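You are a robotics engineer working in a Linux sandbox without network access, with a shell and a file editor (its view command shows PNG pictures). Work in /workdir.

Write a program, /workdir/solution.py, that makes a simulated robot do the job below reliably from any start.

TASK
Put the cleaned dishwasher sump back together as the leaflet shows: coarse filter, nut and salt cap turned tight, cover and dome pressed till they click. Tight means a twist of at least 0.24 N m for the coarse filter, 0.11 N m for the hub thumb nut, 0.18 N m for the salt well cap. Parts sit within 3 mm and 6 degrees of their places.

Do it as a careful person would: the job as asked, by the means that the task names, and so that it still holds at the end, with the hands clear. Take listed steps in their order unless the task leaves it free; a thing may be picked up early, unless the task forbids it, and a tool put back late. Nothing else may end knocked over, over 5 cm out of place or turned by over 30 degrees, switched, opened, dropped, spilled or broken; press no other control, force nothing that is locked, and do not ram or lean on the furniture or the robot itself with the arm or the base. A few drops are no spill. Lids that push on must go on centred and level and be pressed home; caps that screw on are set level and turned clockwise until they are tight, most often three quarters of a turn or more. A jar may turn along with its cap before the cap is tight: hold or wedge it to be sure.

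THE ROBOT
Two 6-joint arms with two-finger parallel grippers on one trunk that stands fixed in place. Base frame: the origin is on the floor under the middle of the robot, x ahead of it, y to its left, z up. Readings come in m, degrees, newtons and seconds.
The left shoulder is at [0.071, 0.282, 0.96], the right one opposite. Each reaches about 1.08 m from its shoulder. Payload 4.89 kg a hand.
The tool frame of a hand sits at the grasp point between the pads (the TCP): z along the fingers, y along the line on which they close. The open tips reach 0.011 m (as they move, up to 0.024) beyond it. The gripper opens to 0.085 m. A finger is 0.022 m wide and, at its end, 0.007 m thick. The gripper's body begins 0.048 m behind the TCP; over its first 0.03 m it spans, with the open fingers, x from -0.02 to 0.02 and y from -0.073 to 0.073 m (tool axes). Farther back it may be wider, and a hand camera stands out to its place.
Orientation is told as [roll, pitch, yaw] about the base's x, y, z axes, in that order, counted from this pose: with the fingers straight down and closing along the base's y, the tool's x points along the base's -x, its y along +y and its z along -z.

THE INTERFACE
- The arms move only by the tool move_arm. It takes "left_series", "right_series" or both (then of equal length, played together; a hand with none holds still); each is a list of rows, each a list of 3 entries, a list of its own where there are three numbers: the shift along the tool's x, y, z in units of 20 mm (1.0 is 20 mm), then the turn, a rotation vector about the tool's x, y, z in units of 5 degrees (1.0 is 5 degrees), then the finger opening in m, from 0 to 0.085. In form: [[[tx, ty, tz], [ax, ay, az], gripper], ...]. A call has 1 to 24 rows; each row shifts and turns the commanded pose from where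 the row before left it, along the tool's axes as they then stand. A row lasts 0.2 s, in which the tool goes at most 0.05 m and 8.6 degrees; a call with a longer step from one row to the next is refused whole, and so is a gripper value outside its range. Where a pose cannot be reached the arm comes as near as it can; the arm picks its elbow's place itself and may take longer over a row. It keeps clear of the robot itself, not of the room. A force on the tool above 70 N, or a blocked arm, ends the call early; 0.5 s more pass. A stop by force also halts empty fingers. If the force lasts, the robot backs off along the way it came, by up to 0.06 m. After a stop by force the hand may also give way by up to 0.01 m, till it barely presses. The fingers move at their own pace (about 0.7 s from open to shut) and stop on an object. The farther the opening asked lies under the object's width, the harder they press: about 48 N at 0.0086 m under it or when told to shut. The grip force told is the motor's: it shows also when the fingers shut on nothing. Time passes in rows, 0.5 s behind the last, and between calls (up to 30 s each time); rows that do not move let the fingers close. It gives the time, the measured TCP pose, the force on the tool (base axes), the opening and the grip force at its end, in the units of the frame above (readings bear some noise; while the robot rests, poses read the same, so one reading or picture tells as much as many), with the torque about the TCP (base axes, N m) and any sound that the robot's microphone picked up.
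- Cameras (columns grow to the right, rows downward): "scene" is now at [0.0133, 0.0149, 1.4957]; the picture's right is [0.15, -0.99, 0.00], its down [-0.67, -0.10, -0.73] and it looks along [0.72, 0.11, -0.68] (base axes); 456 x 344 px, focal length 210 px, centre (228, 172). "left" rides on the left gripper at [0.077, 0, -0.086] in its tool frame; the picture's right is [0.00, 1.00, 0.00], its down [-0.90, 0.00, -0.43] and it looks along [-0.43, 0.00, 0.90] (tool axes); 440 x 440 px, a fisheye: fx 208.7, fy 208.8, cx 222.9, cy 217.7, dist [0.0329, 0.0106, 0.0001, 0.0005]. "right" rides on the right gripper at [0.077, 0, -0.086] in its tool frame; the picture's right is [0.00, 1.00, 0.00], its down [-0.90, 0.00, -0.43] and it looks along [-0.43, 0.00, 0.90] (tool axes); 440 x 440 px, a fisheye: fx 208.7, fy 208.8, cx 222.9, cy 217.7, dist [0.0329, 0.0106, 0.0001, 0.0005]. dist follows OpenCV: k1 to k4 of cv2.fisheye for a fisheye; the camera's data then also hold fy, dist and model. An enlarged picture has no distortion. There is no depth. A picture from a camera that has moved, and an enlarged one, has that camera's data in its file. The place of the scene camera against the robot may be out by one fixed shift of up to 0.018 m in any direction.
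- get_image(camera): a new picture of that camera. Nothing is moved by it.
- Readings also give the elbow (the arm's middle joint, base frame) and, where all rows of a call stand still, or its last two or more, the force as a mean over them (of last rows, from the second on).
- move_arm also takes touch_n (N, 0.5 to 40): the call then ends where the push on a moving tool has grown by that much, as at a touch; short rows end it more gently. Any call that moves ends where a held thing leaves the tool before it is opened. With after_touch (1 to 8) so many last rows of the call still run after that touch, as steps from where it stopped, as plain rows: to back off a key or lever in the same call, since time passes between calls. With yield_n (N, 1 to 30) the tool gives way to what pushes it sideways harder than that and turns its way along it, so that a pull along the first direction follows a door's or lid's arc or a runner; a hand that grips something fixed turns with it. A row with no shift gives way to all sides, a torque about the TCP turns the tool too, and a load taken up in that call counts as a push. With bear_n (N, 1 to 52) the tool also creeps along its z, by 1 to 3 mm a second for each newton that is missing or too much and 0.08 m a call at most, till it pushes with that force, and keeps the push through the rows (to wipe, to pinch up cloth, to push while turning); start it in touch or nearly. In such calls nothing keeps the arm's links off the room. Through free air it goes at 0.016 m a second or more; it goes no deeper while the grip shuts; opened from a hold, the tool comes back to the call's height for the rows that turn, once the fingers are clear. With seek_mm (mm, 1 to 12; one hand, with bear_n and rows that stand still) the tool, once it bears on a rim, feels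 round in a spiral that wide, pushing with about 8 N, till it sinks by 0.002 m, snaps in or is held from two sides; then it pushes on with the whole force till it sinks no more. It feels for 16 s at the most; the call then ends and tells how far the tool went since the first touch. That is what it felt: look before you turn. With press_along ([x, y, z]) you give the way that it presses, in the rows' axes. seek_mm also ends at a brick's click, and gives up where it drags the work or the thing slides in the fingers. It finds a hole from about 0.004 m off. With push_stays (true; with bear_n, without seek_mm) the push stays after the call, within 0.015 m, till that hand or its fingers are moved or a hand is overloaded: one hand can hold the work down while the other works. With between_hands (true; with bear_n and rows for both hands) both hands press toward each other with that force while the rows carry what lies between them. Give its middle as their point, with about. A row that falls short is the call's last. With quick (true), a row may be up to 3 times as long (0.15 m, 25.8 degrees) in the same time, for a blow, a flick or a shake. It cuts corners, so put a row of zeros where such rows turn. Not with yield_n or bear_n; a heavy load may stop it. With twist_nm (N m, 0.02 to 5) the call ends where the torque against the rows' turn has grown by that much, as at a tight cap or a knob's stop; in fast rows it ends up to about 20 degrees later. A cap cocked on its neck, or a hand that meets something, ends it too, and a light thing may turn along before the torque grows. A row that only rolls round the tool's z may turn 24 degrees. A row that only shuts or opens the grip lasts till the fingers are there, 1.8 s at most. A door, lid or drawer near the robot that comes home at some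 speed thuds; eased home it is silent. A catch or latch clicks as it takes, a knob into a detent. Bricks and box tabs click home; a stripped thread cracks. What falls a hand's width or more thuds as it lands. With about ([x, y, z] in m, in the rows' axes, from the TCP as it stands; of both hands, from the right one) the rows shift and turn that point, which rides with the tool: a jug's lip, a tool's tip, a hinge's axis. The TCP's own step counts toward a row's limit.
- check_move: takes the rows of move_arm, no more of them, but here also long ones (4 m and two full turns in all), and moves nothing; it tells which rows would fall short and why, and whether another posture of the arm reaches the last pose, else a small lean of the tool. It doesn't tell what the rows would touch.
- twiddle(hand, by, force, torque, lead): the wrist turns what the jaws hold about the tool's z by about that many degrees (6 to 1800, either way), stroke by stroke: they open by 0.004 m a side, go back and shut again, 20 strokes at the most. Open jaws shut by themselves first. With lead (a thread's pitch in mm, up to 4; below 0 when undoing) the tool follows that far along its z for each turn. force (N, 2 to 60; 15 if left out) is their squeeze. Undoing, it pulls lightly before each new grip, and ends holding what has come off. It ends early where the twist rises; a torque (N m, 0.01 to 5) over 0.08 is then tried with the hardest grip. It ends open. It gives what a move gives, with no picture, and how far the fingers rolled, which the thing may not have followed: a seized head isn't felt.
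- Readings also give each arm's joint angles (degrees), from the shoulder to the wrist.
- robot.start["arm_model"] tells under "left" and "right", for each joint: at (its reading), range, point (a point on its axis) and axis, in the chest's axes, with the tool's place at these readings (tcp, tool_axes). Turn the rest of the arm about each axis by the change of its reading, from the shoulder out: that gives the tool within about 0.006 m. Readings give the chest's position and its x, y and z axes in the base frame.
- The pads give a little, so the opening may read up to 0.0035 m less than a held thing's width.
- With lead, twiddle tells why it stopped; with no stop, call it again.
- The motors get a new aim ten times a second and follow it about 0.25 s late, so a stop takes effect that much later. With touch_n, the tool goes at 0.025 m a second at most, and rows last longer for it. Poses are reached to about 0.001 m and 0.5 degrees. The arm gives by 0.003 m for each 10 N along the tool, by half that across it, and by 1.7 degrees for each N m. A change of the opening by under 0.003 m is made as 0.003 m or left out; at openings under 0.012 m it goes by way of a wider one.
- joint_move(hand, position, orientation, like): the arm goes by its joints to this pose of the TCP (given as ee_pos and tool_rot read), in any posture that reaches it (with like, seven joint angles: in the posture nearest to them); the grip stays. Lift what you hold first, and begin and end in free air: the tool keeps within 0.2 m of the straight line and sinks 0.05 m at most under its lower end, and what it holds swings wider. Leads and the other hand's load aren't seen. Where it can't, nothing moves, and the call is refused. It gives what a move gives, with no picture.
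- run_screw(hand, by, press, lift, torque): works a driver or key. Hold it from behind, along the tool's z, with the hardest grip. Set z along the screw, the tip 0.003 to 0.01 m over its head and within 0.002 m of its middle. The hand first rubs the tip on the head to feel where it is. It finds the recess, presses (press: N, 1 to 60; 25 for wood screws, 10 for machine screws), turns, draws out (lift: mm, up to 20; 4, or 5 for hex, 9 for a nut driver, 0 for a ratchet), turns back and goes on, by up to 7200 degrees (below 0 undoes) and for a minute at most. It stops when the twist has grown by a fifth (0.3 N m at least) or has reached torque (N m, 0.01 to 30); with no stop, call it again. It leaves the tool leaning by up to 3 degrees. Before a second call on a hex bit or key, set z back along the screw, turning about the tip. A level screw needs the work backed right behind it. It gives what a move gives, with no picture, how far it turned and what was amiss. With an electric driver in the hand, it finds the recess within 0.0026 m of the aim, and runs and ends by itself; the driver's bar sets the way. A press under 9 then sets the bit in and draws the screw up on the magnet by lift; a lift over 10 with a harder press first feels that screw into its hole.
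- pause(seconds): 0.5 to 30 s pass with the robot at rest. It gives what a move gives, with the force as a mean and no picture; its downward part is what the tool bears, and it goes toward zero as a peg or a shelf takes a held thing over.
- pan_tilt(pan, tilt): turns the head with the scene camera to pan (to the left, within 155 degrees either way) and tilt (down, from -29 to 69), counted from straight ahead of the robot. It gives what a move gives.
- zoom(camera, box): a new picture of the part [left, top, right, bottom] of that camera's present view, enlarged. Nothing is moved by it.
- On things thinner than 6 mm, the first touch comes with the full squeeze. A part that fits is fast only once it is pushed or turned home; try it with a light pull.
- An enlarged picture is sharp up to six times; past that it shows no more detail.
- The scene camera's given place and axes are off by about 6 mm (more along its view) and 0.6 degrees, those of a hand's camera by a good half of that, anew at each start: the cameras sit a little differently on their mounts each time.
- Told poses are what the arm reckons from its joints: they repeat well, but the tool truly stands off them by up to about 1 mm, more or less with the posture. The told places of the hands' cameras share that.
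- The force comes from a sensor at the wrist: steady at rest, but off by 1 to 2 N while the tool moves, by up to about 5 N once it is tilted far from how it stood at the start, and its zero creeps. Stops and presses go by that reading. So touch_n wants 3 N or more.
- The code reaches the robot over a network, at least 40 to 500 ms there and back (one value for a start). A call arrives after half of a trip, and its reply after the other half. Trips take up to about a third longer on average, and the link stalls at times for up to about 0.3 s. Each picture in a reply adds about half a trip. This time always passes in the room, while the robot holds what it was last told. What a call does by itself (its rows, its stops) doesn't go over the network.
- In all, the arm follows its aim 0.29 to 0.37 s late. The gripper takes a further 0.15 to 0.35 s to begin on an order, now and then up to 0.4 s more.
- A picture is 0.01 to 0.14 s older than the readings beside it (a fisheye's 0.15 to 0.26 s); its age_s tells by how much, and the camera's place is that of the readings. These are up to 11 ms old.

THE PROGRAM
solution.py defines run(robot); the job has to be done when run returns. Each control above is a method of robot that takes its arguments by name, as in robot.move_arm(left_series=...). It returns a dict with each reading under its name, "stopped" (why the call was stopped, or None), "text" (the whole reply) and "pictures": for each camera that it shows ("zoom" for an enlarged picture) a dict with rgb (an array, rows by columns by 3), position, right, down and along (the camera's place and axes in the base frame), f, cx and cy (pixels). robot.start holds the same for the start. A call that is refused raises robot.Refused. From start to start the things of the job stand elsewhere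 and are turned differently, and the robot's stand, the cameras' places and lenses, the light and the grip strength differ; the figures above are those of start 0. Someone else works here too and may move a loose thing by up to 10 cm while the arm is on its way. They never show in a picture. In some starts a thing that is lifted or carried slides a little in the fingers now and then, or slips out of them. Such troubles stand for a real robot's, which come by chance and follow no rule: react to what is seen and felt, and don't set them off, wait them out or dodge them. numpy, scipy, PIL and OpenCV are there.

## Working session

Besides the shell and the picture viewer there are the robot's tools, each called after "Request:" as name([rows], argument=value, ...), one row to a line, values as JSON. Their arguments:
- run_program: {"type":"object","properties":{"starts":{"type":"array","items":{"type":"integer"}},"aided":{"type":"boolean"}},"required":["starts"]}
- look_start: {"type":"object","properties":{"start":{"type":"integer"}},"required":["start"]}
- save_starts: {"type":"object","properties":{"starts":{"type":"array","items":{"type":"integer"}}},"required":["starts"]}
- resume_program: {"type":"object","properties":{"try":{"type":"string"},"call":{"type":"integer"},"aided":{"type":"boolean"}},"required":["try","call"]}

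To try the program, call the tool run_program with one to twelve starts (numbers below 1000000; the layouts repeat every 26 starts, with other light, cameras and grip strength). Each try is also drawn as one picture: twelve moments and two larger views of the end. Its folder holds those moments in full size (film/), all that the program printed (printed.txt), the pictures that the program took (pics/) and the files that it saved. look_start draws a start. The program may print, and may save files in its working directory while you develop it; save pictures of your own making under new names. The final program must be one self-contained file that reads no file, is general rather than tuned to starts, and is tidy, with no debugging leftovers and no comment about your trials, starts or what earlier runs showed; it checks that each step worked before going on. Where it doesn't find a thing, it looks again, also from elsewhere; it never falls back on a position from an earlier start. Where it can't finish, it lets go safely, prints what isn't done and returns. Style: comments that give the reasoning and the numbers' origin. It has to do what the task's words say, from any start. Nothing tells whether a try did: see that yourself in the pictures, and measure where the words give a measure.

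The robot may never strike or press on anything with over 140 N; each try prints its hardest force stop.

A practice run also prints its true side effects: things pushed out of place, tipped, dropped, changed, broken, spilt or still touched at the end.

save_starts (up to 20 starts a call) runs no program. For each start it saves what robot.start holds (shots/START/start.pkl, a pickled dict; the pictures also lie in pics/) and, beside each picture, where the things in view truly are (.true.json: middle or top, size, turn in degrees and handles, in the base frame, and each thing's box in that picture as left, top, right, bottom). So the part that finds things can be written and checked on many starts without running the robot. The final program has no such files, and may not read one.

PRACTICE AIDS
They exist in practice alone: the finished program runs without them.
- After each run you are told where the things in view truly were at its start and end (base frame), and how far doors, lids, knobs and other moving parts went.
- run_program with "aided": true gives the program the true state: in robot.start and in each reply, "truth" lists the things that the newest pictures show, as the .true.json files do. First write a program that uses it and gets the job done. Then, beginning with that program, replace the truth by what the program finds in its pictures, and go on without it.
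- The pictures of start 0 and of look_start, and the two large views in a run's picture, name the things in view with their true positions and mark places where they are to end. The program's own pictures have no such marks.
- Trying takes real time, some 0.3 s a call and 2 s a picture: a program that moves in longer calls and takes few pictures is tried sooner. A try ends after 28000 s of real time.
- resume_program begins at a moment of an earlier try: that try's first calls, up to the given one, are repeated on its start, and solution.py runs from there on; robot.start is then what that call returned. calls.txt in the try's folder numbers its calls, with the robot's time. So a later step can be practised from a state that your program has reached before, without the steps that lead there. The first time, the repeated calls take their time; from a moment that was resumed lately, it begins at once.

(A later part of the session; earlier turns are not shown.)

```bash
cd /workdir && ls && wc -l src/*.py dev/*.py tools/*.py && cat dev/log.py dev/t_job.py
```

```text
__pycache__
dev
mk
pics
runs
shots
solution.py
src
start0
tools
view
   246 src/a_geometry.py
   155 src/b_models.py
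   302 src/c_vision.py
   101 src/d_body.py
   311 src/e_arm.py
   360 src/f_scene.py
   151 src/g_grasps.py
   292 src/h_job.py
    55 dev/base.py
    20 dev/e1.py
    16 dev/e2.py
    12 dev/e3.py
    28 dev/e4.py
    46 dev/e5.py
    31 dev/e6.py
    20 dev/e7.py
    37 dev/eh.py
   104 dev/kin.py
    45 dev/log.py
    10 dev/t_cal.py
    13 dev/t_fing.py
    54 dev/t_job.py
    27 dev/t_room.py
    11 dev/t_scr.py
    18 dev/t_survey.py
     4 tools/b1.py
     8 tools/b2.py
    13 tools/c1.py
     7 tools/c10.py
    14 tools/c11.py
     5 tools/c2.py
     8 tools/c3.py
     6 tools/c4.py
    10 tools/c5.py
    21 tools/c6.py
    10 tools/c7.py
    13 tools/c8.py
    11 tools/c9.py
    15 tools/col.py
     7 tools/d1.py
    20 tools/d2.py
    19 tools/d3.py
    12 tools/d4.py
    14 tools/d5.py
    20 tools/d6.py
    10 tools/f1.py
    16 tools/grip.py
     6 tools/h1.py
    20 tools/h2.py
     5 tools/i1.py
     8 tools/i2.py
    37 tools/lib.py
   121 tools/meas.py
    14 tools/mont.py
    10 tools/mv.py
    28 tools/p1.py
    29 tools/panfit.py
    14 tools/panfit2.py
    15 tools/panfit3.py
    42 tools/partfit.py
    43 tools/partfit2.py
    10 tools/partfit3.py
    10 tools/r1.py
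    17 tools/refine.py
    13 tools/t1.py
    14 tools/truth.py
     8 tools/v.py
  3192 total


# ======== development harness ========
import pickle, time, traceback
np.set_printoptions(precision=2, suppress=True, linewidth=170)
VIEWS=[]; TRUTH={}; TAG=['']; CALLS=[0]; SC=[None]; NOW=[0]
_init=View.__init__
def _vi(self,picture,arm):
    _init(self,picture,arm); self.n=len(VIEWS); sc=arm.scene
    VIEWS.append(dict(picture=picture,side=arm.side,pose=arm.pose,gap=arm.gap,mount=arm.mount,cast=arm.cast,tag=TAG[0],truth=dict(TRUTH),call=CALLS[0],
        pan=sc.pan.pose,parts={p.name:(p.pose,p.seated) for p in sc.parts},held=arm.held and arm.held.name,in_hand=arm.in_hand))
View.__init__=_vi
class Spy:
    def __init__(s,robot):
        s._r=robot; s.start=robot.start; s.Refused=robot.Refused; s.note(robot.start)
    def note(s,reply):
        t=reply.get('truth') or []
        if isinstance(t,dict): t=t.get('things',[])
        for x in t: TRUTH[x['name']]=x
        NOW[0]=reply.get('time_s',NOW[0])
    def __getattr__(s,name):
        f=getattr(s._r,name)
        def g(**k):
            r=f(**k); CALLS[0]+=1; s.note(r)
            side='left' if ('left_series' in k or k.get('hand')=='left') else 'right'
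            extra=[l for l in r['text'].splitlines() if not l.startswith(('left_','right_','time_s','chest','head pan','truth','elbow'))]
            if name!='zoom':
                _print(CALLS[0],name,side,len(k.get(side+'_series',[])),{a:b for a,b in k.items() if not a.endswith('series') and a!='press_along'},'pos',r.get(side+'_ee_pos'),'rot',r.get(side+'_tool_rot'),'j',r.get(side+'_joint angles'),'F',r.get(side+'_contact_force'),'M',r.get(side+'_ft_torque'),'gap',r.get(side+'_finger_gap'),r.get(side+'_finger_force'),r.get('stopped') or '',' | '.join(extra)[:400],file=CL,flush=True)
            return r
        return g
TN={'spray arm':'short spray arm'}
def true_of(part): return TRUTH.get(TN.get(part.name,part.name))
def pp(p): return 'None' if p is None else f"{p[:3,3]*1e3} yaw {heading(p):.1f} tilt {tilt(p):.1f}"
_print=print
OUT=open('trace.txt','w'); CL=open('moves.txt','w')
def say(*a):
    _print(f'[{CALLS[0]} {NOW[0]:.0f}s v{len(VIEWS)} c{time.process_time():.0f}]',*a,file=OUT,flush=True)
def dump(sc):
    pickle.dump(dict(views=VIEWS,pan=sc.pan.pose,board=sc.board.pose,truth=TRUTH,mounts={a.side:a.mount for a in sc.arms},casts={a.side:a.cast for a in sc.arms}),open('log.pkl','wb'))
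_ti=Trouble.__init__
def _tr(self,*a):
    _ti(self,*a); say('TROUBLE',*a); NT[0]+=1
    if NT[0]>MAXT[0] or time.time()-T0>MAXT[1]: raise RuntimeError('dev abort')
NT=[0]; MAXT=[7,2400]; T0=time.time()
Trouble.__init__=_tr
def wrapm(cls,name,post=None,pre=None):
    f=getattr(cls,name)
    def g(self,*a,**k):
        old=TAG[0]; TAG[0]=name+':'+next((x.name for x in a if isinstance(x,Part)),old.split(':')[-1])
        if pre: pre(self,*a,**k)
        try: r=f(self,*a,**k)
        finally: TAG[0]=old
        if post: post(self,r,*a,**k)
        return r
    setattr(cls,name,g)
def terr(part):
    t=true_of(part)
    return '' if t is None or part.pose is None else f" truth-err {(part.centre()-t['centre'])*1e3} ttilt {t['tilt']}"
FITS=[]
_fit=fit
def fit(thing,*a,**k):
    r=_fit(thing,*a,**k); FITS.append((thing.name,round(float(r.quality),2))); return r
def fq():
    r=[q for _,q in FITS][-14:]; FITS.clear(); return r
def gdesc(g):
    z=g.tool[:3,2]; return f"pitch {angle_between(z,-UP):.0f} w{g.width*1e3:.0f} c{g.cost:.1f} tipz {(g.tool[:3,3]+z*tip_reach(g.width))[2]*1e3:.1f}"
def mis(p):
    b,a,d=JOB[0].misfit(p); return f"beside {b*1e3:.1f} above {a*1e3:.1f} deg {d:.1f}"
JOB=[None]
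wrapm(Scene,'calibrate',lambda s,r,arm,n:say(arm.side,'mount',offset(np.eye(4),arm.mount)*1e3,'pan',pp(s.pan.pose)))
wrapm(Scene,'find_screen',lambda s,r:say('screen',pp(inverse(s.board.pose)@s.screen.pose)))
wrapm(Scene,'find_parts',lambda s,r:[say('  found',p.name,pp(p.pose),terr(p)) for p in s.parts+[s.holder]])
wrapm(Scene,'survey')
wrapm(Scene,'inspect',lambda s,r,p:say('inspect',p.name,r,pp(p.pose),terr(p),mis(p) if s.over_pan(p.centre()) else '',fq()),lambda *a:fq())
wrapm(Scene,'refresh_pan',lambda s,r,v:say('  pan',r,pp(s.pan.pose),fq()),lambda *a:fq())
wrapm(Job,'install',None,lambda s,p:say('=====',p.name))
wrapm(Job,'carry',None,lambda s,p,c:say('carry',c.arm.side,f'{c.cost:.1f}',gdesc(c.start.grasps[c.index]),'seat' if c.end.entry else pp(c.end.pose)))
wrapm(Job,'pick',lambda s,r,arm,p,g,t,top:say('  picked, corrected by',(r[:3,3]-t[:3,3])*1e3,'gap',arm.gap,arm.squeeze,fq()),lambda *a:fq())
wrapm(Job,'look_in_hand',lambda s,r,arm,g:say('  in hand',(arm.in_hand[:3,3]-inverse(g.tool)[:3,3])*1e3,np.degrees(offset(inverse(g.tool),arm.in_hand)[3:]),terr(arm.held),fq()),lambda *a:fq())
wrapm(Job,'put'); wrapm(Job,'let_go'); wrapm(Job,'push_down',None,lambda s,p:say('push down'))
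wrapm(Job,'press',lambda s,r,p:say('pressed',[a.sounds for a in s.scene.arms]))
wrapm(Job,'screw',lambda s,r,p,g:say('screwed',p.fast))
wrapm(Job,'best_stroke',lambda s,r,p,g:say('stroke',r[0].side,gdesc(r[1]),r[2:4]))
_lower=Job.lower
def _lw(arm,tool,site):
    r=_lower(arm,tool,site); say(f'  lowered, short {r*1e3:.1f} F',arm.force); return r
Job.lower=staticmethod(_lw)
STEPS_PER_PART=5; MAXT[0]=25
def run(robot):
    job=JOB[0]=Job(Spy(robot)); sc=job.scene
    try:
        job.prepare()
        for p in sc.parts:
            try: job.install(p)
            except Trouble: _print('FAILED',p.name); p.seated=p.pose is not None and sc.over_pan(p.centre())
        for a in sc.arms: sc.park(a)
        say('ALL DONE')
    except Exception: say(traceback.format_exc()); _print('FAILED')
    finally: dump(sc)
```

```bash
cd /workdir && cat src/h_job.py
```

```text
# ----------------------------------------------------------------------- job

STEPS_PER_PART = 12


class Job:
    """Takes each part to its seat and fastens it; what is seen after one step decides the next."""

    def __init__(self, robot):
        self.scene = Scene(robot)

    def prepare(self):
        scene, (right, left) = self.scene, self.scene.arms
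        scene.find_board(scene.find_pan() + scene.calibrate(right, 6))
        scene.find_screen()
        scene.calibrate(left, 5)
        scene.find_parts()

    def seat_of(self, part):
        return self.scene.pan.pose @ part.seat

    def misfit(self, part):
        """How far the part is beside its seat and above it, and by how many degrees it leans or is turned."""
        seat = self.seat_of(part)
        away = part.centre() - part.centre(seat)
        turned = 0 if part.round else min(abs(wrap(heading(part.pose) - heading(pose))) for pose in seat @ part.spins)
        return np.linalg.norm(away[:2]), away[2], max(tilt(part.pose), turned)

    def install(self, part):
        grasps, reason = grasps_of(part), "it does not stay in its seat"
        for _ in range(STEPS_PER_PART):
            try:
                self.scene.locate(part)
                beside, above, degrees = self.misfit(part)
                # Within two thirds of the task's 3 mm and 6 degrees, as far as the play in the seat allows.
                if beside < 2.6 * MM and abs(above) < 2 * MM and degrees < 4.5 and part.fast:
                    part.seated = True
                    return
                if part.soft and beside < 6 * MM and degrees < 35 and above < part.entry:
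                    self.push_down(part)
                elif part.click and beside < 3 * MM and degrees < 8 and above < part.short + 3 * MM:
                    self.press(part)
                elif part.twist and beside < 3 * MM and degrees < 5 and above < part.short + 3 * MM:
                    self.screw(part, grasps)
                else:
                    self.carry(part, plan_carry(self.scene, part, grasps))
            except Trouble as trouble:
                reason = trouble
                self.let_go()
        raise Trouble(f"{part.name}: {reason}")

    # ---- carrying

    def carry(self, part, carry):
        arm, grasp = carry.arm, carry.start.grasps[carry.index]
        part.fast = not (part.click or part.twist)
        taken_at = self.pick(arm, part, grasp, carry.start.best_tool(arm, carry.index), carry.start.top)
        try:
            self.put(arm, part, grasp, carry.end.best_tool(arm, carry.index), carry.end)
        except Trouble:
            if self.holds(arm, grasp):
                self.put(arm, part, grasp, taken_at, carry.start)
            raise

    @staticmethod
    def holds(arm, grasp):
        """Empty fingers go to the opening asked; a rigid part stops them at its width."""
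        return arm.held is not None and abs(arm.gap - grasp.width) < 2.8 * MM and arm.squeeze > 5

    def pick(self, arm, part, grasp, tool, top):
        """Returns the tool pose at which the part was taken."""
        arm.opening = min(grasp.width + 2 * PLAY, 0.085)
        arm.travel(raised(tool, top))
        if arm.feel(raised(tool, 25 * MM), 4) > 3 * MM:
            raise Trouble(f"something is in the way to the {part.name}")
        # Someone may have moved it meanwhile, and this hand's own camera tells best where the fingers must go.
        view = arm.zoom(part.centre(), part.shape.radius + 0.012, rest=2)
        seen = fit(part, part.pose, [view], uncertainty(2, 0.3, 1, 2), others=self.scene.solid_things(part))
        moved = part.centre(seen.pose) - part.centre()
        if seen.quality < 0.8 * FOUND or np.linalg.norm(moved) > 4 * MM:
            raise Trouble(f"the {part.name} is no longer where it was")
        part.pose, tool = shift(*moved) @ part.pose, shift(*moved) @ tool
        arm.settle(raised(tool, 20 * MM))
        if arm.feel(tool, 4, step=0.003) > 2 * MM:
            raise Trouble(f"the fingers do not get round the {part.name}")
        arm.settle(tool)
        arm.set_opening(0 if part.soft else grasp.width - SQUEEZE)
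        arm.held, arm.in_hand = part, inverse(grasp.tool)
        if self.holds(arm, grasp):
            arm.move(raised(tool, 10 * MM), step=0.004)
        if not self.holds(arm, grasp) or arm.move(raised(tool, top), step=0.012) or not self.holds(arm, grasp):
            raise Trouble(f"the {part.name} is not in the fingers")
        return tool

    def look_in_hand(self, arm, grasp):
        """Updates how the part sits in the fingers. The pads fix it sideways, but it can slide and swing between them."""
        part, tip = arm.held, np.array([[0, 0, tip_reach(grasp.width) - 3 * MM]])
        pose = arm.pose @ arm.in_hand
        view = arm.zoom(part.centre(pose), min(part.shape.radius + 0.012, 0.11), rest=2)
        pivot, axes = apply(arm.pose, tip)[0], arm.pose[:3, [2, 0, 1]]

        def prior(*spreads):
            to_pivot = np.eye(6)
            to_pivot[:3, 3:] = np.cross(np.eye(3), pivot - pose[:3, 3]).T
            return to_pivot.T @ uncertainty(*spreads, axes) @ to_pivot

        still = fit(part, pose, [view], prior(0.7, 0.7, 0.7, 0.7))
        along, down, swing = np.meshgrid(np.arange(-12, 13, 3) * MM, np.arange(-3, 13, 3) * MM, np.arange(-60, 61, 6))
        slides = combine(arm.pose @ shift(*tip[0]), shift(along, 0, down) @ turn("y", swing), shift(*-tip[0]) @ arm.in_hand)
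        slid = best_fit(part, [pose] + search(part, slides, [view], 3 * MM, keep=2, lean=0.5), [view], prior(4, 1, 3, 15))
        seen = slid if slid.quality > still.quality + 0.22 else still
        if seen.quality < 0.7 * FOUND:
            raise Trouble(f"the {part.name} is not to be made out in the fingers")
        part.pose, arm.in_hand = seen.pose, inverse(arm.pose) @ seen.pose

    def aim(self, arm, grasp, goal, site):
        """The tool pose that puts the held part at the goal. A round one is spun as suits the arm."""
        part = arm.held
        spins = np.arange(-30, 31, 7.5) if part.round else np.zeros(1)
        if part.round:
            spins = spins + heading(inverse(goal) @ arm.pose @ arm.in_hand)
        tools = goal @ turn("z", spins) @ inverse(arm.in_hand)
        costs = site.rate(arm, tools[None], [grasp])[0] + np.abs(spins - spins.mean()) / 10
        if not np.isfinite(costs.min()):
            raise Trouble(f"the {part.name} has slid too far in the fingers")
        return tools[costs.argmin()]

    def put(self, arm, part, grasp, tool, site):
        scene, goal = self.scene, tool @ inverse(grasp.tool)
        on_pan = inverse(scene.pan.pose) @ goal
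        arm.travel(raised(tool, site.top))
        for attempt in range(3):
            if not self.holds(arm, grasp):
                raise Trouble(f"the {part.name} has slipped out of the fingers")
            self.look_in_hand(arm, grasp)
            if site.entry:
                self.check_pan(arm, goal[:3, 3])
                goal = scene.pan.pose @ on_pan
            tool = self.aim(arm, grasp, goal, site)
            arm.move(raised(tool, site.top))
            arm.settle(raised(tool, site.top))
            weight = arm.force[2]
            short = self.lower(arm, tool, site)
            if short > site.low + 2 * MM and attempt > 0 and not part.soft:
                arm.rest(3, seek_mm=4, **arm.pressing(8))
                arm.unload(weight)
                short = self.lower(arm, frame(arm.pose[:3, :3], [*arm.pose[:2, 3], tool[2, 3]]), site)
            if short < site.low + 2 * MM or not site.entry:
                break
            arm.move(raised(arm.pose, site.top - short), step=0.01)
        else:
            raise Trouble(f"the {part.name} does not go into its seat")
        arm.unload(weight)
        part.pose = arm.pose @ arm.in_hand
        arm.held = None
        arm.set_opening(grasp.width + 2 * PLAY)
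        if site.entry and not (part.click or part.twist):
            part.pose = goal
        arm.move(raised(arm.pose, 10 * MM), step=0.004)
        arm.move(raised(tool, site.top), step=0.012)

    @staticmethod
    def lower(arm, tool, site):
        """Goes down till it touches, slowly from where that may happen. Returns the height left."""
        near = raised(tool, site.entry + 5 * MM)
        if arm.pose[2, 3] < near[2, 3] or arm.feel(near) < 2 * MM:
            # The arm gives by 1.5 mm before it feels 5 N.
            arm.feel(raised(tool, -4 * MM), step=0.002)
        return arm.pose[2, 3] - tool[2, 3]

    def check_pan(self, arm, point):
        if not self.scene.refresh_pan(arm.zoom(point, 0.11)):
            self.scene.pan_moved = True
            raise Trouble("the pan is no longer where it was")

    def let_go(self):
        """After trouble: sets down whatever is still held, and lifts the hands clear."""
        for arm in self.scene.arms:
            if arm.parked:
                continue
            part, arm.held = arm.held, None
            if part and arm.squeeze > 5 and arm.gap > 3 * MM:
                weight = arm.force[2]
                arm.feel(raised(arm.pose, self.scene.board.pose[2, 3] - arm.pose[2, 3]), 4, step=0.003)
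                arm.unload(weight)
            if part:
                part.pose = arm.pose @ arm.in_hand
                arm.set_opening(arm.gap + 2 * PLAY)
            height = self.scene.board.pose[2, 3] + 0.11 - arm.pose[2, 3]
            if height > 0:
                arm.feel(raised(arm.pose, height), 10)

    # ---- fastening

    def reach_over(self, part, height):
        """Brings the fingers over a part that stands that high in its seat. Returns the arm and its pushing pose."""
        site = Site(self.scene, part, self.seat_of(part), pushes_on(part), entry=height)
        costs = {arm: site.costs[arm].min(1) + [push.cost for push in site.grasps] + 0.5 * arm.parked for arm in site.costs}
        arm = min(costs, key=lambda a: costs[a].min())
        if not np.isfinite(costs[arm].min()):
            raise Trouble(f"no finger reaches the {part.name}")
        index, before = costs[arm].argmin(), self.scene.pan.pose
        arm.opening = site.grasps[index].width
        arm.travel(raised(site.best_tool(arm, index), site.top))
        self.check_pan(arm, site.pose[:3, 3])
        tool = self.scene.pan.pose @ inverse(before) @ site.best_tool(arm, index)
        arm.settle(raised(tool, site.top))
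        return arm, tool, site

    def push_down(self, part):
        arm, tool, site = self.reach_over(part, part.entry + 10 * MM)
        arm.feel(raised(tool, 0.5 * MM), step=0.003)
        arm.move(raised(tool, site.top), step=0.01)
        part.pose = self.seat_of(part)

    def press(self, part):
        """Push fits take up to 45 N; the push grows only till the click is heard."""
        arm, tool, site = self.reach_over(part, part.entry)
        self.lower(arm, tool, site)
        for newtons in (15, 28, 40, 50):
            heard = len(arm.sounds)
            arm.rest(8, **arm.pressing(newtons))
            if len(arm.sounds) > heard:
                break
        part.fast = True
        arm.move(raised(tool, site.top), step=0.01)
        part.pose = self.seat_of(part)

    def best_stroke(self, part, grasps):
        """Arm, grasp, first spin and arc (degrees) for turning the part clockwise in long strokes."""
        grasps = [grasp for grasp in grasps if grasp.tool[2, 2] < -0.7]
        site = Site(self.scene, part, self.seat_of(part), grasps, entry=part.short)
        count, strokes = len(part.spins), []
        for arm, costs in site.costs.items():
            for length in range(2, count * 2 // 3):
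                worst = np.max([np.roll(costs, i, 1) for i in range(length + 1)], 0)
                total = worst + np.array([grasp.cost for grasp in grasps])[:, None] + 16 / length + 0.2 * arm.parked
                index, first = np.unravel_index(total.argmin(), total.shape)
                strokes.append((total.min(), arm, grasps[index], first * 360 / count, length * 360 / count))
        cost, *stroke = min(strokes, key=lambda s: s[0])
        if not np.isfinite(cost):
            raise Trouble(f"no hand can turn the {part.name}")
        return (*stroke, site.top)

    def screw(self, part, grasps):
        """Turns the part about its own axis, stroke by stroke, till the wrist feels it tight."""
        arm, grasp, first, arc, top = self.best_stroke(part, grasps)
        height, turned = self.misfit(part)[1], 0.0

        def tool_at(spin, above):
            return self.seat_of(part) @ shift(z=above) @ turn("z", first - spin) @ grasp.tool

        def progress():
            return (first - heading(inverse(self.seat_of(part)) @ arm.pose @ inverse(grasp.tool)) + 30) % 360 - 30

        def twist():
            lever = arm.pose[:3, 3] - self.seat_of(part)[:3, 3]
            return arm.torque[2] + np.cross(lever, arm.force)[2]

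        arm.opening = grasp.width + 2 * PLAY
        arm.travel(raised(tool_at(0, 0), top))
        self.check_pan(arm, self.seat_of(part)[:3, 3])
        arm.settle(raised(tool_at(0, 0), top))
        if arm.feel(tool_at(0, height), 4) > 2 * MM:
            raise Trouble(f"the fingers do not get round the {part.name}")
        while turned < 1800:
            arm.settle(tool_at(0, height))
            arm.rest(3)
            unloaded, weight = twist(), arm.force[2]
            arm.set_opening(grasp.width - SQUEEZE)
            if abs(arm.gap - grasp.width) > 2.8 * MM:
                raise Trouble(f"the {part.name} is not in the fingers")
            gripped = arm.pose[2, 3]
            while progress() < arc - 3 and not part.fast:
                above = arm.pose[2, 3] - tool_at(0, 0)[2, 3]
                if twist() - unloaded < 0.1:
                    spins = np.linspace(progress(), arc, math.ceil((arc - progress()) / 5) + 1)[1:ROWS_PER_CALL - 1]
                    arm.follow(tool_at(spins, above), rest=2, twist_nm=0.15, **arm.pressing(4))
                else:
                    arm.follow([tool_at(progress() + 3, above)], rest=3)
                part.fast = twist() - unloaded > 1.5 * part.twist + 0.06
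            turned += progress()
            arm.unload(weight)
            height = max(height + arm.pose[2, 3] - gripped, -MM)
            arm.set_opening(grasp.width + 2 * PLAY)
            if part.fast:
                break
            arm.follow(tool_at(np.linspace(progress(), 0, math.ceil(progress() / 7.5) + 1)[1:], height), rest=1)
        arm.move(raised(arm.pose, top), step=0.01)
        part.pose = self.seat_of(part)
```

```bash
cd /workdir && cat src/a_geometry.py src/b_models.py
```

```text
"""Puts the dishwasher sump back together in the leaflet's order.

Every thing has a small model (tubes and boxes, measured from enlarged
pictures). The models are found in the hand cameras' pictures by their edges
and colours, and they also serve to keep hands and arms off the room. For each
part the program looks, plans a grasp that works both where the part lies and
at its seat (setting it down in between if there is none), looks at the part in
the fingers and at the pan, feels the part home, and looks at the result.

Poses are 4 x 4 matrices in the base frame, in metres; most helpers also take
whole arrays of them. Models are written in millimetres, angles in degrees.
"""
import itertools
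import math
from contextlib import suppress
from dataclasses import dataclass

import cv2
import numpy as np
from scipy.spatial.transform import Rotation

MM = 1e-3
UP = np.array([0.0, 0.0, 1.0])
RANDOM = np.random.default_rng(0)


class Trouble(Exception):
    """A step did not work out; whoever catches this looks again or gives up."""


# ------------------------------------------------------------------ geometry

def frame(rotation=np.eye(3), position=np.zeros(3)):
    rotation, position = np.asarray(rotation), np.asarray(position)
    pose = np.zeros(np.broadcast_shapes(rotation.shape[:-2], position.shape[:-1]) + (4, 4))
    pose[..., :3, :3], pose[..., :3, 3], pose[..., 3, 3] = rotation, position, 1
    return pose


def shift(x=0.0, y=0.0, z=0.0):
    return frame(position=np.stack(np.broadcast_arrays(x, y, z), -1))


def turn(axis, degrees):
    """A turn about the x, y or z axis."""
    angle = np.radians(degrees)
    i, j = {"x": (1, 2), "y": (2, 0), "z": (0, 1)}[axis]
    pose = np.tile(np.eye(4), np.shape(angle) + (1, 1))
    pose[..., i, i] = pose[..., j, j] = np.cos(angle)
    pose[..., j, i], pose[..., i, j] = np.sin(angle), -np.sin(angle)
    return pose


def inverse(pose):
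    back = np.swapaxes(pose[..., :3, :3], -1, -2)
    return frame(back, -(back @ pose[..., :3, 3:])[..., 0])


def apply(pose, points):
    return points @ np.swapaxes(pose[..., :3, :3], -1, -2) + pose[..., None, :3, 3]


def nudged(pose, step):
    """The pose shifted by step[:3] and turned about its origin by step[3:] (radians, base axes)."""
    step = np.asarray(step, float)
    turned = Rotation.from_rotvec(step[..., 3:].reshape(-1, 3)).as_matrix().reshape(step.shape[:-1] + (3, 3))
    return frame(turned @ pose[..., :3, :3], pose[..., :3, 3] + step[..., :3])


def offset(start, end):
    """The step that nudges start onto end."""
    return np.r_[end[:3, 3] - start[:3, 3], Rotation.from_matrix(end[:3, :3] @ start[:3, :3].T).as_rotvec()]


def raised(pose, height):
    return shift(z=height) @ pose


def unit(vector):
    return vector / (np.linalg.norm(vector, axis=-1, keepdims=True) + 1e-12)


def angle_between(a, b):
    return np.degrees(np.arccos(np.clip(np.sum(unit(a) * unit(b), -1), -1, 1)))


def tilt(pose):
    return angle_between(pose[..., :3, 2], UP)


def heading(pose):
    return math.degrees(math.atan2(pose[1, 0] - pose[0, 1], pose[0, 0] + pose[1, 1]))


def wrap(degrees):
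    return (degrees + 180) % 360 - 180


def combine(*pose_sets):
    """Every product of one pose from each set, as one flat array."""
    poses = np.eye(4)[None]
    for others in pose_sets:
        poses = (poses[:, None] @ np.reshape(others, (1, -1, 4, 4))).reshape(-1, 4, 4)
    return poses


def grid(half_x, half_y, step):
    """Level shifts that cover a rectangle round the origin."""
    x, y = (np.arange(-round(half / step), round(half / step) + 1) * step for half in (half_x, half_y))
    return shift(*np.meshgrid(x, y)).reshape(-1, 4, 4)


# -------------------------------------------------------------------- shapes

class Shape:
    """Upright tubes and boxes, added or cut away in turn, with the edges that pictures show of them.

    An edge's weight says how surely it shows. Top edges always do; upright
    faces mirror the board at a grazing view, so their edges count for less.
    """

    def __init__(self, spacing=2.5):
        self.spacing = spacing      # mm between edge points
        self.solids = []            # (is cut away, is a box, numbers in metres)
        self.walls = []             # round walls, whose outline depends on the view
        self.edges = np.zeros((0, 4, 3))  # point, tangent and the normals of the two faces
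        self.weights = np.zeros(0)
        self.low, self.high = np.full(3, np.inf), np.full(3, -np.inf)

    def _edge(self, weight, points, *directions):
        if weight:
            self.edges = np.r_[self.edges, np.stack(np.broadcast_arrays(points * MM, *directions), 1)]
            self.weights = np.r_[self.weights, np.full(len(points), weight)]

    def _solid(self, cut, is_box, numbers, low, high):
        self.solids.append((cut, is_box, np.array(numbers, float) * MM))
        if not cut:
            self.low = np.minimum(self.low, np.array(low) * MM)
            self.high = np.maximum(self.high, np.array(high) * MM)

    def circle(self, radius, z, weight, at=(0, 0), outward=1, upward=1):
        angles = np.linspace(0, 2 * np.pi, max(12, round(2 * np.pi * radius / self.spacing)), endpoint=False)
        out = np.stack([np.cos(angles), np.sin(angles), 0 * angles], 1)
        self._edge(weight, out * radius + [*at, z], np.cross(UP, out), outward * out, upward * UP)
        return self

    def line(self, start, end, weight, normal, other=UP):
        along = np.subtract(end, start)
        count = max(2, round(np.linalg.norm(along) / self.spacing))
        self._edge(weight, start + np.outer((np.arange(count) + 0.5) / count, along), unit(along), normal, other)
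        return self

    def tube(self, radius, z0, z1, bore=0, at=(0, 0), top=1.0, side=0.5, foot=0.5, bevel=0):
        self._solid(False, False, [*at, bore, radius, z0, z1],
                    [at[0] - radius, at[1] - radius, z0], [at[0] + radius, at[1] + radius, z1])
        if side:
            self.walls.append((np.array([*at, radius, z0, z1 - 1.5 * bevel]) * MM, side))
        self.circle(radius - bevel, z1, top, at).circle(radius, z0, foot, at, upward=-1)
        if bevel:
            self.circle(radius, z1 - 1.5 * bevel, top, at)
        if bore:
            self.circle(bore, z1, top, at, outward=-1).circle(bore, z0, foot, at, outward=-1, upward=-1)
        return self

    def hole(self, radius, z0, z1, at=(0, 0), top=1.0, foot=0.5):
        self._solid(True, False, [*at, 0, radius, z0, z1 + 1], None, None)
        return self.circle(radius, z1, top, at, outward=-1).circle(radius, z0, foot, at, outward=-1, upward=-1)

    def box(self, x0, x1, y0, y1, z0, z1, top=0.0, side=0.0, foot=0.0, cut=False):
        self._solid(cut, True, [x0, y0, z0, x1, y1, z1 + 50 * cut], [x0, y0, z0], [x1, y1, z1])
        corners = [(x0, y0), (x1, y0), (x1, y1), (x0, y1)]
        normals = np.array([[0, -1, 0], [1, 0, 0], [0, 1, 0], [-1, 0, 0]]) * (-1 if cut else 1)
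        for i in range(4):
            a, b = corners[i], corners[(i + 1) % 4]
            self.line((*a, z1), (*b, z1), top, normals[i])
            self.line((*a, z0), (*b, z0), foot, normals[i], -UP)
            self.line((*a, z0), (*a, z1), side, normals[i], normals[i - 1])
        return self

    @property
    def middle(self):
        return (self.low + self.high) / 2

    @property
    def radius(self):
        return np.linalg.norm(self.high - self.low) / 2

    def distance(self, points):
        """Signed distance from the surface, in the shape's own frame."""
        result = np.full(points.shape[:-1], np.inf)
        for cut, is_box, n in self.solids:
            if is_box:
                a, b, c = (np.maximum(n[i] - points[..., i], points[..., i] - n[i + 3]) for i in range(3))
            else:
                r = np.hypot(points[..., 0] - n[0], points[..., 1] - n[1])
                a, b = r - n[3], n[2] - r if n[2] else r - n[3] - 1
                c = np.maximum(n[4] - points[..., 2], points[..., 2] - n[5])
            outside = np.sqrt(np.maximum(a, 0) ** 2 + np.maximum(b, 0) ** 2 + np.maximum(c, 0) ** 2)
            d = outside + np.minimum(np.maximum(np.maximum(a, b), c), 0)
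            result = np.maximum(result, -d) if cut else np.minimum(result, d)
        return result

    def outline(self, eyes, every=1):
        """Edge points, tangents and weights as seen from each eye; what faces away weighs nothing."""
        edges = self.edges[::every]
        facing = (eyes @ edges[:, 2].T > np.sum(edges[:, 0] * edges[:, 2], 1)) \
            | (eyes @ edges[:, 3].T > np.sum(edges[:, 0] * edges[:, 3], 1))
        points = [np.broadcast_to(edges[:, 0], (len(eyes), len(edges), 3))]
        tangents, weights = [edges[:, 1]], [facing * self.weights[::every]]
        for (x, y, radius, z0, z1), weight in self.walls:
            count = max(1, round((z1 - z0) / MM / self.spacing / every))
            dx, dy = eyes[:, :1] - x, eyes[:, 1:2] - y
            away = np.hypot(dx, dy)
            for sign in (1, -1):
                angle = np.arctan2(dy, dx) + sign * np.arccos(np.minimum(radius / (away + 1e-9), 1))
                z = z0 + (z1 - z0) * (np.arange(count) + 0.5) / count
                points.append(np.stack(np.broadcast_arrays(x + radius * np.cos(angle),
                                                           y + radius * np.sin(angle), z), -1))
                tangents.append(np.tile(UP, (count, 1)))
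                # Seen nearly from above, a wall shrinks to nothing in the picture.
                weights.append(np.tile(weight * np.clip((away - radius) / np.linalg.norm(eyes, axis=1)[:, None],
                                                        0, 1), count))
        return np.concatenate(points, 1), np.concatenate(tangents), np.concatenate(weights, 1)


class Thing:
    """A shape with its pose (None while unknown) and the points at which its colour shows."""

    def __init__(self, name, shape, pose=None, colour=None, core=None):
        self.name, self.shape, self.pose, self.colour, self.core = name, shape, pose, colour, core

    def centre(self, pose=None):
        return apply(self.pose if pose is None else pose, self.shape.middle[None])[..., 0, :]

    def distance(self, points, reach):
        """Distance of points in the base frame; those clearly beyond reach just get infinity."""
        own = apply(inverse(self.pose), points)
        near = np.max(np.maximum(self.shape.low - own, own - self.shape.high), -1) < reach
        result = np.full(near.shape, np.inf)
        if near.any():
            result[near] = self.shape.distance(own[near])
        return result


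def ring_of_points(radius, z, count=8):
    return apply(turn("z", np.arange(count) * 360 / count), np.array([[radius, 0, z]]) * MM)[:, 0]


# -------------------------------------------------------------------- models
# All sizes come from fitting these shapes to enlarged pictures taken from
# several sides; they are good to about 0.2 mm. A model's origin is under its
# middle, on the face that it stands on.

DECK = 60.0
PUMP, FILTER, SALT = (-85.2, -47.1), (-18.1, -47.1), (95.1, -50.2)
HUB, FLOAT, FEED = (-0.1, 45.0), (100.1, 60.1), (-126.3, 86.1)


def make_pan():
    shape = Shape(spacing=4)
    shape.box(-148.7, 148.7, -108.6, 108.6, 0, 65.5, top=0.7)
    shape.box(-146.2, 146.2, -106.1, 106.1, DECK, 65.5, top=0.7, foot=0.3, cut=True)
    shape.box(-125.1, 24.9, -92.2, -2.0, 35.5, DECK, top=1.0, foot=0.3, cut=True)
    shape.tube(15.6, 35.5, 39.8, at=PUMP, side=0, foot=0).hole(13.4, 24, 39.8, at=PUMP)
    shape.hole(26.5, 8, 35.5, at=FILTER)
    shape.tube(23.2, DECK, 80.1, bore=19.1, at=SALT, side=0, foot=0)
    shape.tube(13.8, DECK, 90.1, at=HUB, foot=0).tube(7.9, 90.1, 127.3, at=HUB, bevel=1.4)
    shape.tube(18.4, DECK, 63.9, bore=16.5, at=FLOAT, side=0, foot=0).tube(3.9, DECK, 83.1, at=FLOAT, foot=0)
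    shape.tube(14.0, DECK, 78, at=FEED, side=0, foot=0).hole(11.0, DECK - 3, 78, at=FEED, foot=0)
    shape.box(-100, 100, 108, 134, 0, 45)   # somewhere here the drain stub stands out
    return Thing("sump pan", shape, colour="grey", core=apply(grid(0.12, 0.08, 0.08), np.array([[0, 0, 0.05]]))[:, 0])


def make_holder():
    """The wooden ring on the board in which the feed pipe may stand."""
    return Thing("holder", Shape(spacing=2).tube(14, 0, 13, bore=11), colour="wood",
                 core=np.r_[ring_of_points(12.5, 13), ring_of_points(3, 0, 4)])


def make_board():
    shape = Shape(spacing=15).box(-205, 205, -400, 400, -9, 0, top=1.0)
    core = np.array([[x, y, 0] for x in (-185, 0, 185) for y in (-380, -250, 250, 380)]) * MM
    return Thing("board", shape, colour="wood", core=core)


@dataclass
class Grip:
    """Where a part may be held: two opposite faces, or a round wall, between heights z0 and z1 (mm)."""
    width: float
    z0: float
    z1: float
    at: tuple = (0, 0)
    spins: tuple = (0,)     # directions of the fingers that differ despite the part's symmetry


class Part(Thing):
    """A loose part, with its seat in the pan's frame and the way it is fastened there."""

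    def __init__(self, name, colour, shape, core, grips, seat, entry, symmetry=24, lying=90,
                 reversible=False, short=0, click=False, twist=0, soft=False):
        super().__init__(name, shape, colour=colour, core=core)
        self.grips = grips
        self.seat = shift(*np.array(seat) * MM)
        self.entry = entry * MM         # how far above its seat it first meets something
        self.spins = turn("z", np.arange(symmetry) * 360 / symmetry)
        self.round = symmetry > 2
        self.lying = lying              # its tilt when it lies on its side
        self.reversible = reversible    # the same either way up
        self.short = short * MM         # it is let go this far above its seat: on its thread, its catch or for the fingers
        self.click, self.twist, self.soft = click, twist, soft
        self.fast = not (click or twist)
        self.seated = False


def make_parts():
    """The parts in the order of the leaflet's steps."""
    def lid(radius, height):
        shape = Shape().tube(radius, 0, height, top=0.6, bevel=1)
        return shape.circle(radius - 2.5, 0, 1.0, outward=0, upward=-1)   # its hollow shows from below only

    valve = Shape(spacing=1.7).tube(9.6, 0, 2.5, top=0, side=0).tube(11.4, 2.5, 6.8, top=0.7, side=1, foot=0.2)
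    valve.tube(5.3, 6.8, 21.2, side=1, foot=0.2)

    sieve = Shape(spacing=4).box(-79, 79, -49, 49, 6, 10, top=1.0).box(-73, 73, -43, 43, 0, 6)
    sieve.hole(27.2, -1, 10, at=(32, 0), foot=0).box(-25.2, -14.6, -15.4, 15.4, 10, 24.2, top=0.7, side=0.5)

    fine = Shape().tube(24.9, 0, 5, bore=22.3, top=0).tube(24.5, 5, 54.3, bore=23, top=0, side=0.3, foot=0)
    fine.tube(25.5, 54.3, 66.3, bore=23)

    # The grip fin may stand at any angle, so it is a plain drum without edges.
    coarse = Shape().tube(20.1, 0, 5.9, side=1, foot=1).tube(19.4, 5.9, 49.7, top=0, foot=0, side=1)
    coarse.tube(26, 49.7, 57.7, side=1, foot=1).tube(19, 57.7, 69.7, top=0, side=0, foot=0)

    spray = Shape(spacing=3).tube(20, 0, 15, bore=9, side=0, foot=0.2)
    for end in (1, -1):
        for x0, x1, half in ((15, 55, 14), (55, 113, 12.5)):
            spray.box(*sorted((end * x0, end * x1)), -half, half, 0, 11)
        for side in (1, -1):
            spray.line((end * 24, side * 13.9, 10.9), (end * 100, side * 10.4, 10.9), 0.6, (0, side, 0))
        spray.line((end * 112.6, -5, 10.9), (end * 112.6, 5, 10.9), 0.6, (end, 0, 0))

    def along_x(xs, y, z):
        return np.array([[x, side * y, z] for x in xs for side in (1, -1)]) * MM

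    return [
        Part("check valve", "red", valve, np.r_[ring_of_points(8, 4), ring_of_points(2, 17, 4)], [Grip(11.2, 9, 21)],
             (*PUMP, 24), entry=16, lying=108, short=5),
        Part("pump cover", "white", lid(19.6, 15.5), np.r_[ring_of_points(15, 14), ring_of_points(4, 14, 4)],
             [Grip(39.2, 3, 14.5)], (*PUMP, 35.5), entry=10, short=3, click=True),
        Part("sump sieve", "steel", sieve, along_x((-70, -45, -5, 70), 40, 9),
             [Grip(10.6, 11, 24, (-20, 0), (90, 270)), Grip(30.8, 11, 24, (-20, 0), (0, 180))],
             (FILTER[0] - 32, FILTER[1], DECK - 6), entry=6, symmetry=1, lying=None),
        Part("fine filter", "white", fine, ring_of_points(24.2, 65, 12), [Grip(51, 52, 66)],
             (*FILTER, 8), entry=56),
        Part("coarse filter", "dark", coarse, np.r_[ring_of_points(21, 54), ring_of_points(12, 3, 4)],
             [Grip(52.4, 49.7, 57.7)], (*FILTER, 24.5), entry=50, lying=83, twist=0.24, short=6),
        Part("feed pipe", "grey", Shape().tube(8.9, 0, 19, top=0).tube(12, 19, 70.2, side=1).hole(6.1, 20, 70.2, foot=0),
             np.r_[ring_of_points(9, 69), ring_of_points(4, 50, 4)], [Grip(24, 52, 70)],
             (*FEED, DECK), entry=18),
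        # The seal is soft, so it is taken by its wall; the inner finger stays above the neck.
        Part("salt seal", "dark", Shape().tube(28.9, 0, 8, bore=25.1), ring_of_points(27, 6, 12),
             [Grip(6.4, 0, 8, (0, 25.8), (0, 180))], (*SALT, DECK), entry=20, reversible=True, short=18, soft=True),
        Part("float", "orange", Shape().tube(15, 0, 15.7, bore=5.9), ring_of_points(11, 14), [Grip(30, 4, 15.7)],
             (*FLOAT, DECK), entry=23, reversible=True),
        Part("salt well cap", "green", lid(29, 19), ring_of_points(20, 17), [Grip(57.6, 3, 18)],
             (*SALT, 68), entry=12, twist=0.18, short=6.5),
        Part("float dome", "white", lid(22.3, 29.3), np.r_[ring_of_points(18, 27), ring_of_points(4, 27, 4)],
             [Grip(44.6, 13, 27.5)], (*FLOAT, DECK), entry=23, short=3, click=True),
        Part("bearing ring", "yellow", Shape(spacing=2).tube(16, 0, 8.1, bore=9.6), ring_of_points(13, 7),
             [Grip(32, 0, 8.1)], (*HUB, 90.1), entry=37, reversible=True),
        Part("spray arm", "steel", spray, along_x((-95, -60, -15, 15, 60, 95), 5, 10),
             [Grip(40, 2, 15, spins=(0, 12, 24, 156, 168))], (*HUB, 98.2), entry=29, symmetry=2, lying=None),
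        Part("hub thumb nut", "blue", lid(16, 18), ring_of_points(10, 16), [Grip(31.5, 3, 17)],
             (*HUB, 114), entry=13, twist=0.11, short=6),
    ]


TABLE_TOP = 0.74    # first guess for the search; the pan's fit then gives the board's true height
BOARD_TOP = TABLE_TOP + 9 * MM


def make_room(board):
    """The furniture round the board, measured against the middle of the board's top."""
    def block(name, *limits):
        return Thing(name, Shape().box(*limits), board)

    return [block("table", -225, 500, -900, 650, -700, -9), block("leaflet", 245, 450, -300, 350, -9, 260),
            block("wall", -2000, 1000, 870, 1000, -800, 2000)]


def make_screen():
    """The wall screen over the left elbow. Its origin is the lower front corner of its white face.

    The left forearm tends to hide its lower edge, so it is measured by its slanted front edge alone.
    """
    shape = Shape(spacing=6).box(-17, 917, -33, -3, -19, 620).line((0, 0, 30), (0, 0, 300), 1.0, (0, 1, 0))
    return Thing("screen", shape, colour="white", core=np.array([[9, 0, z] for z in range(60, 300, 30)]) * MM)


# Where to look for it, seen from the board: it leans 20 degrees toward the robot.
SCREEN_NEAR = shift(-0.561, 0.398, 0.628) @ turn("z", 156) @ turn("x", -20)
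```

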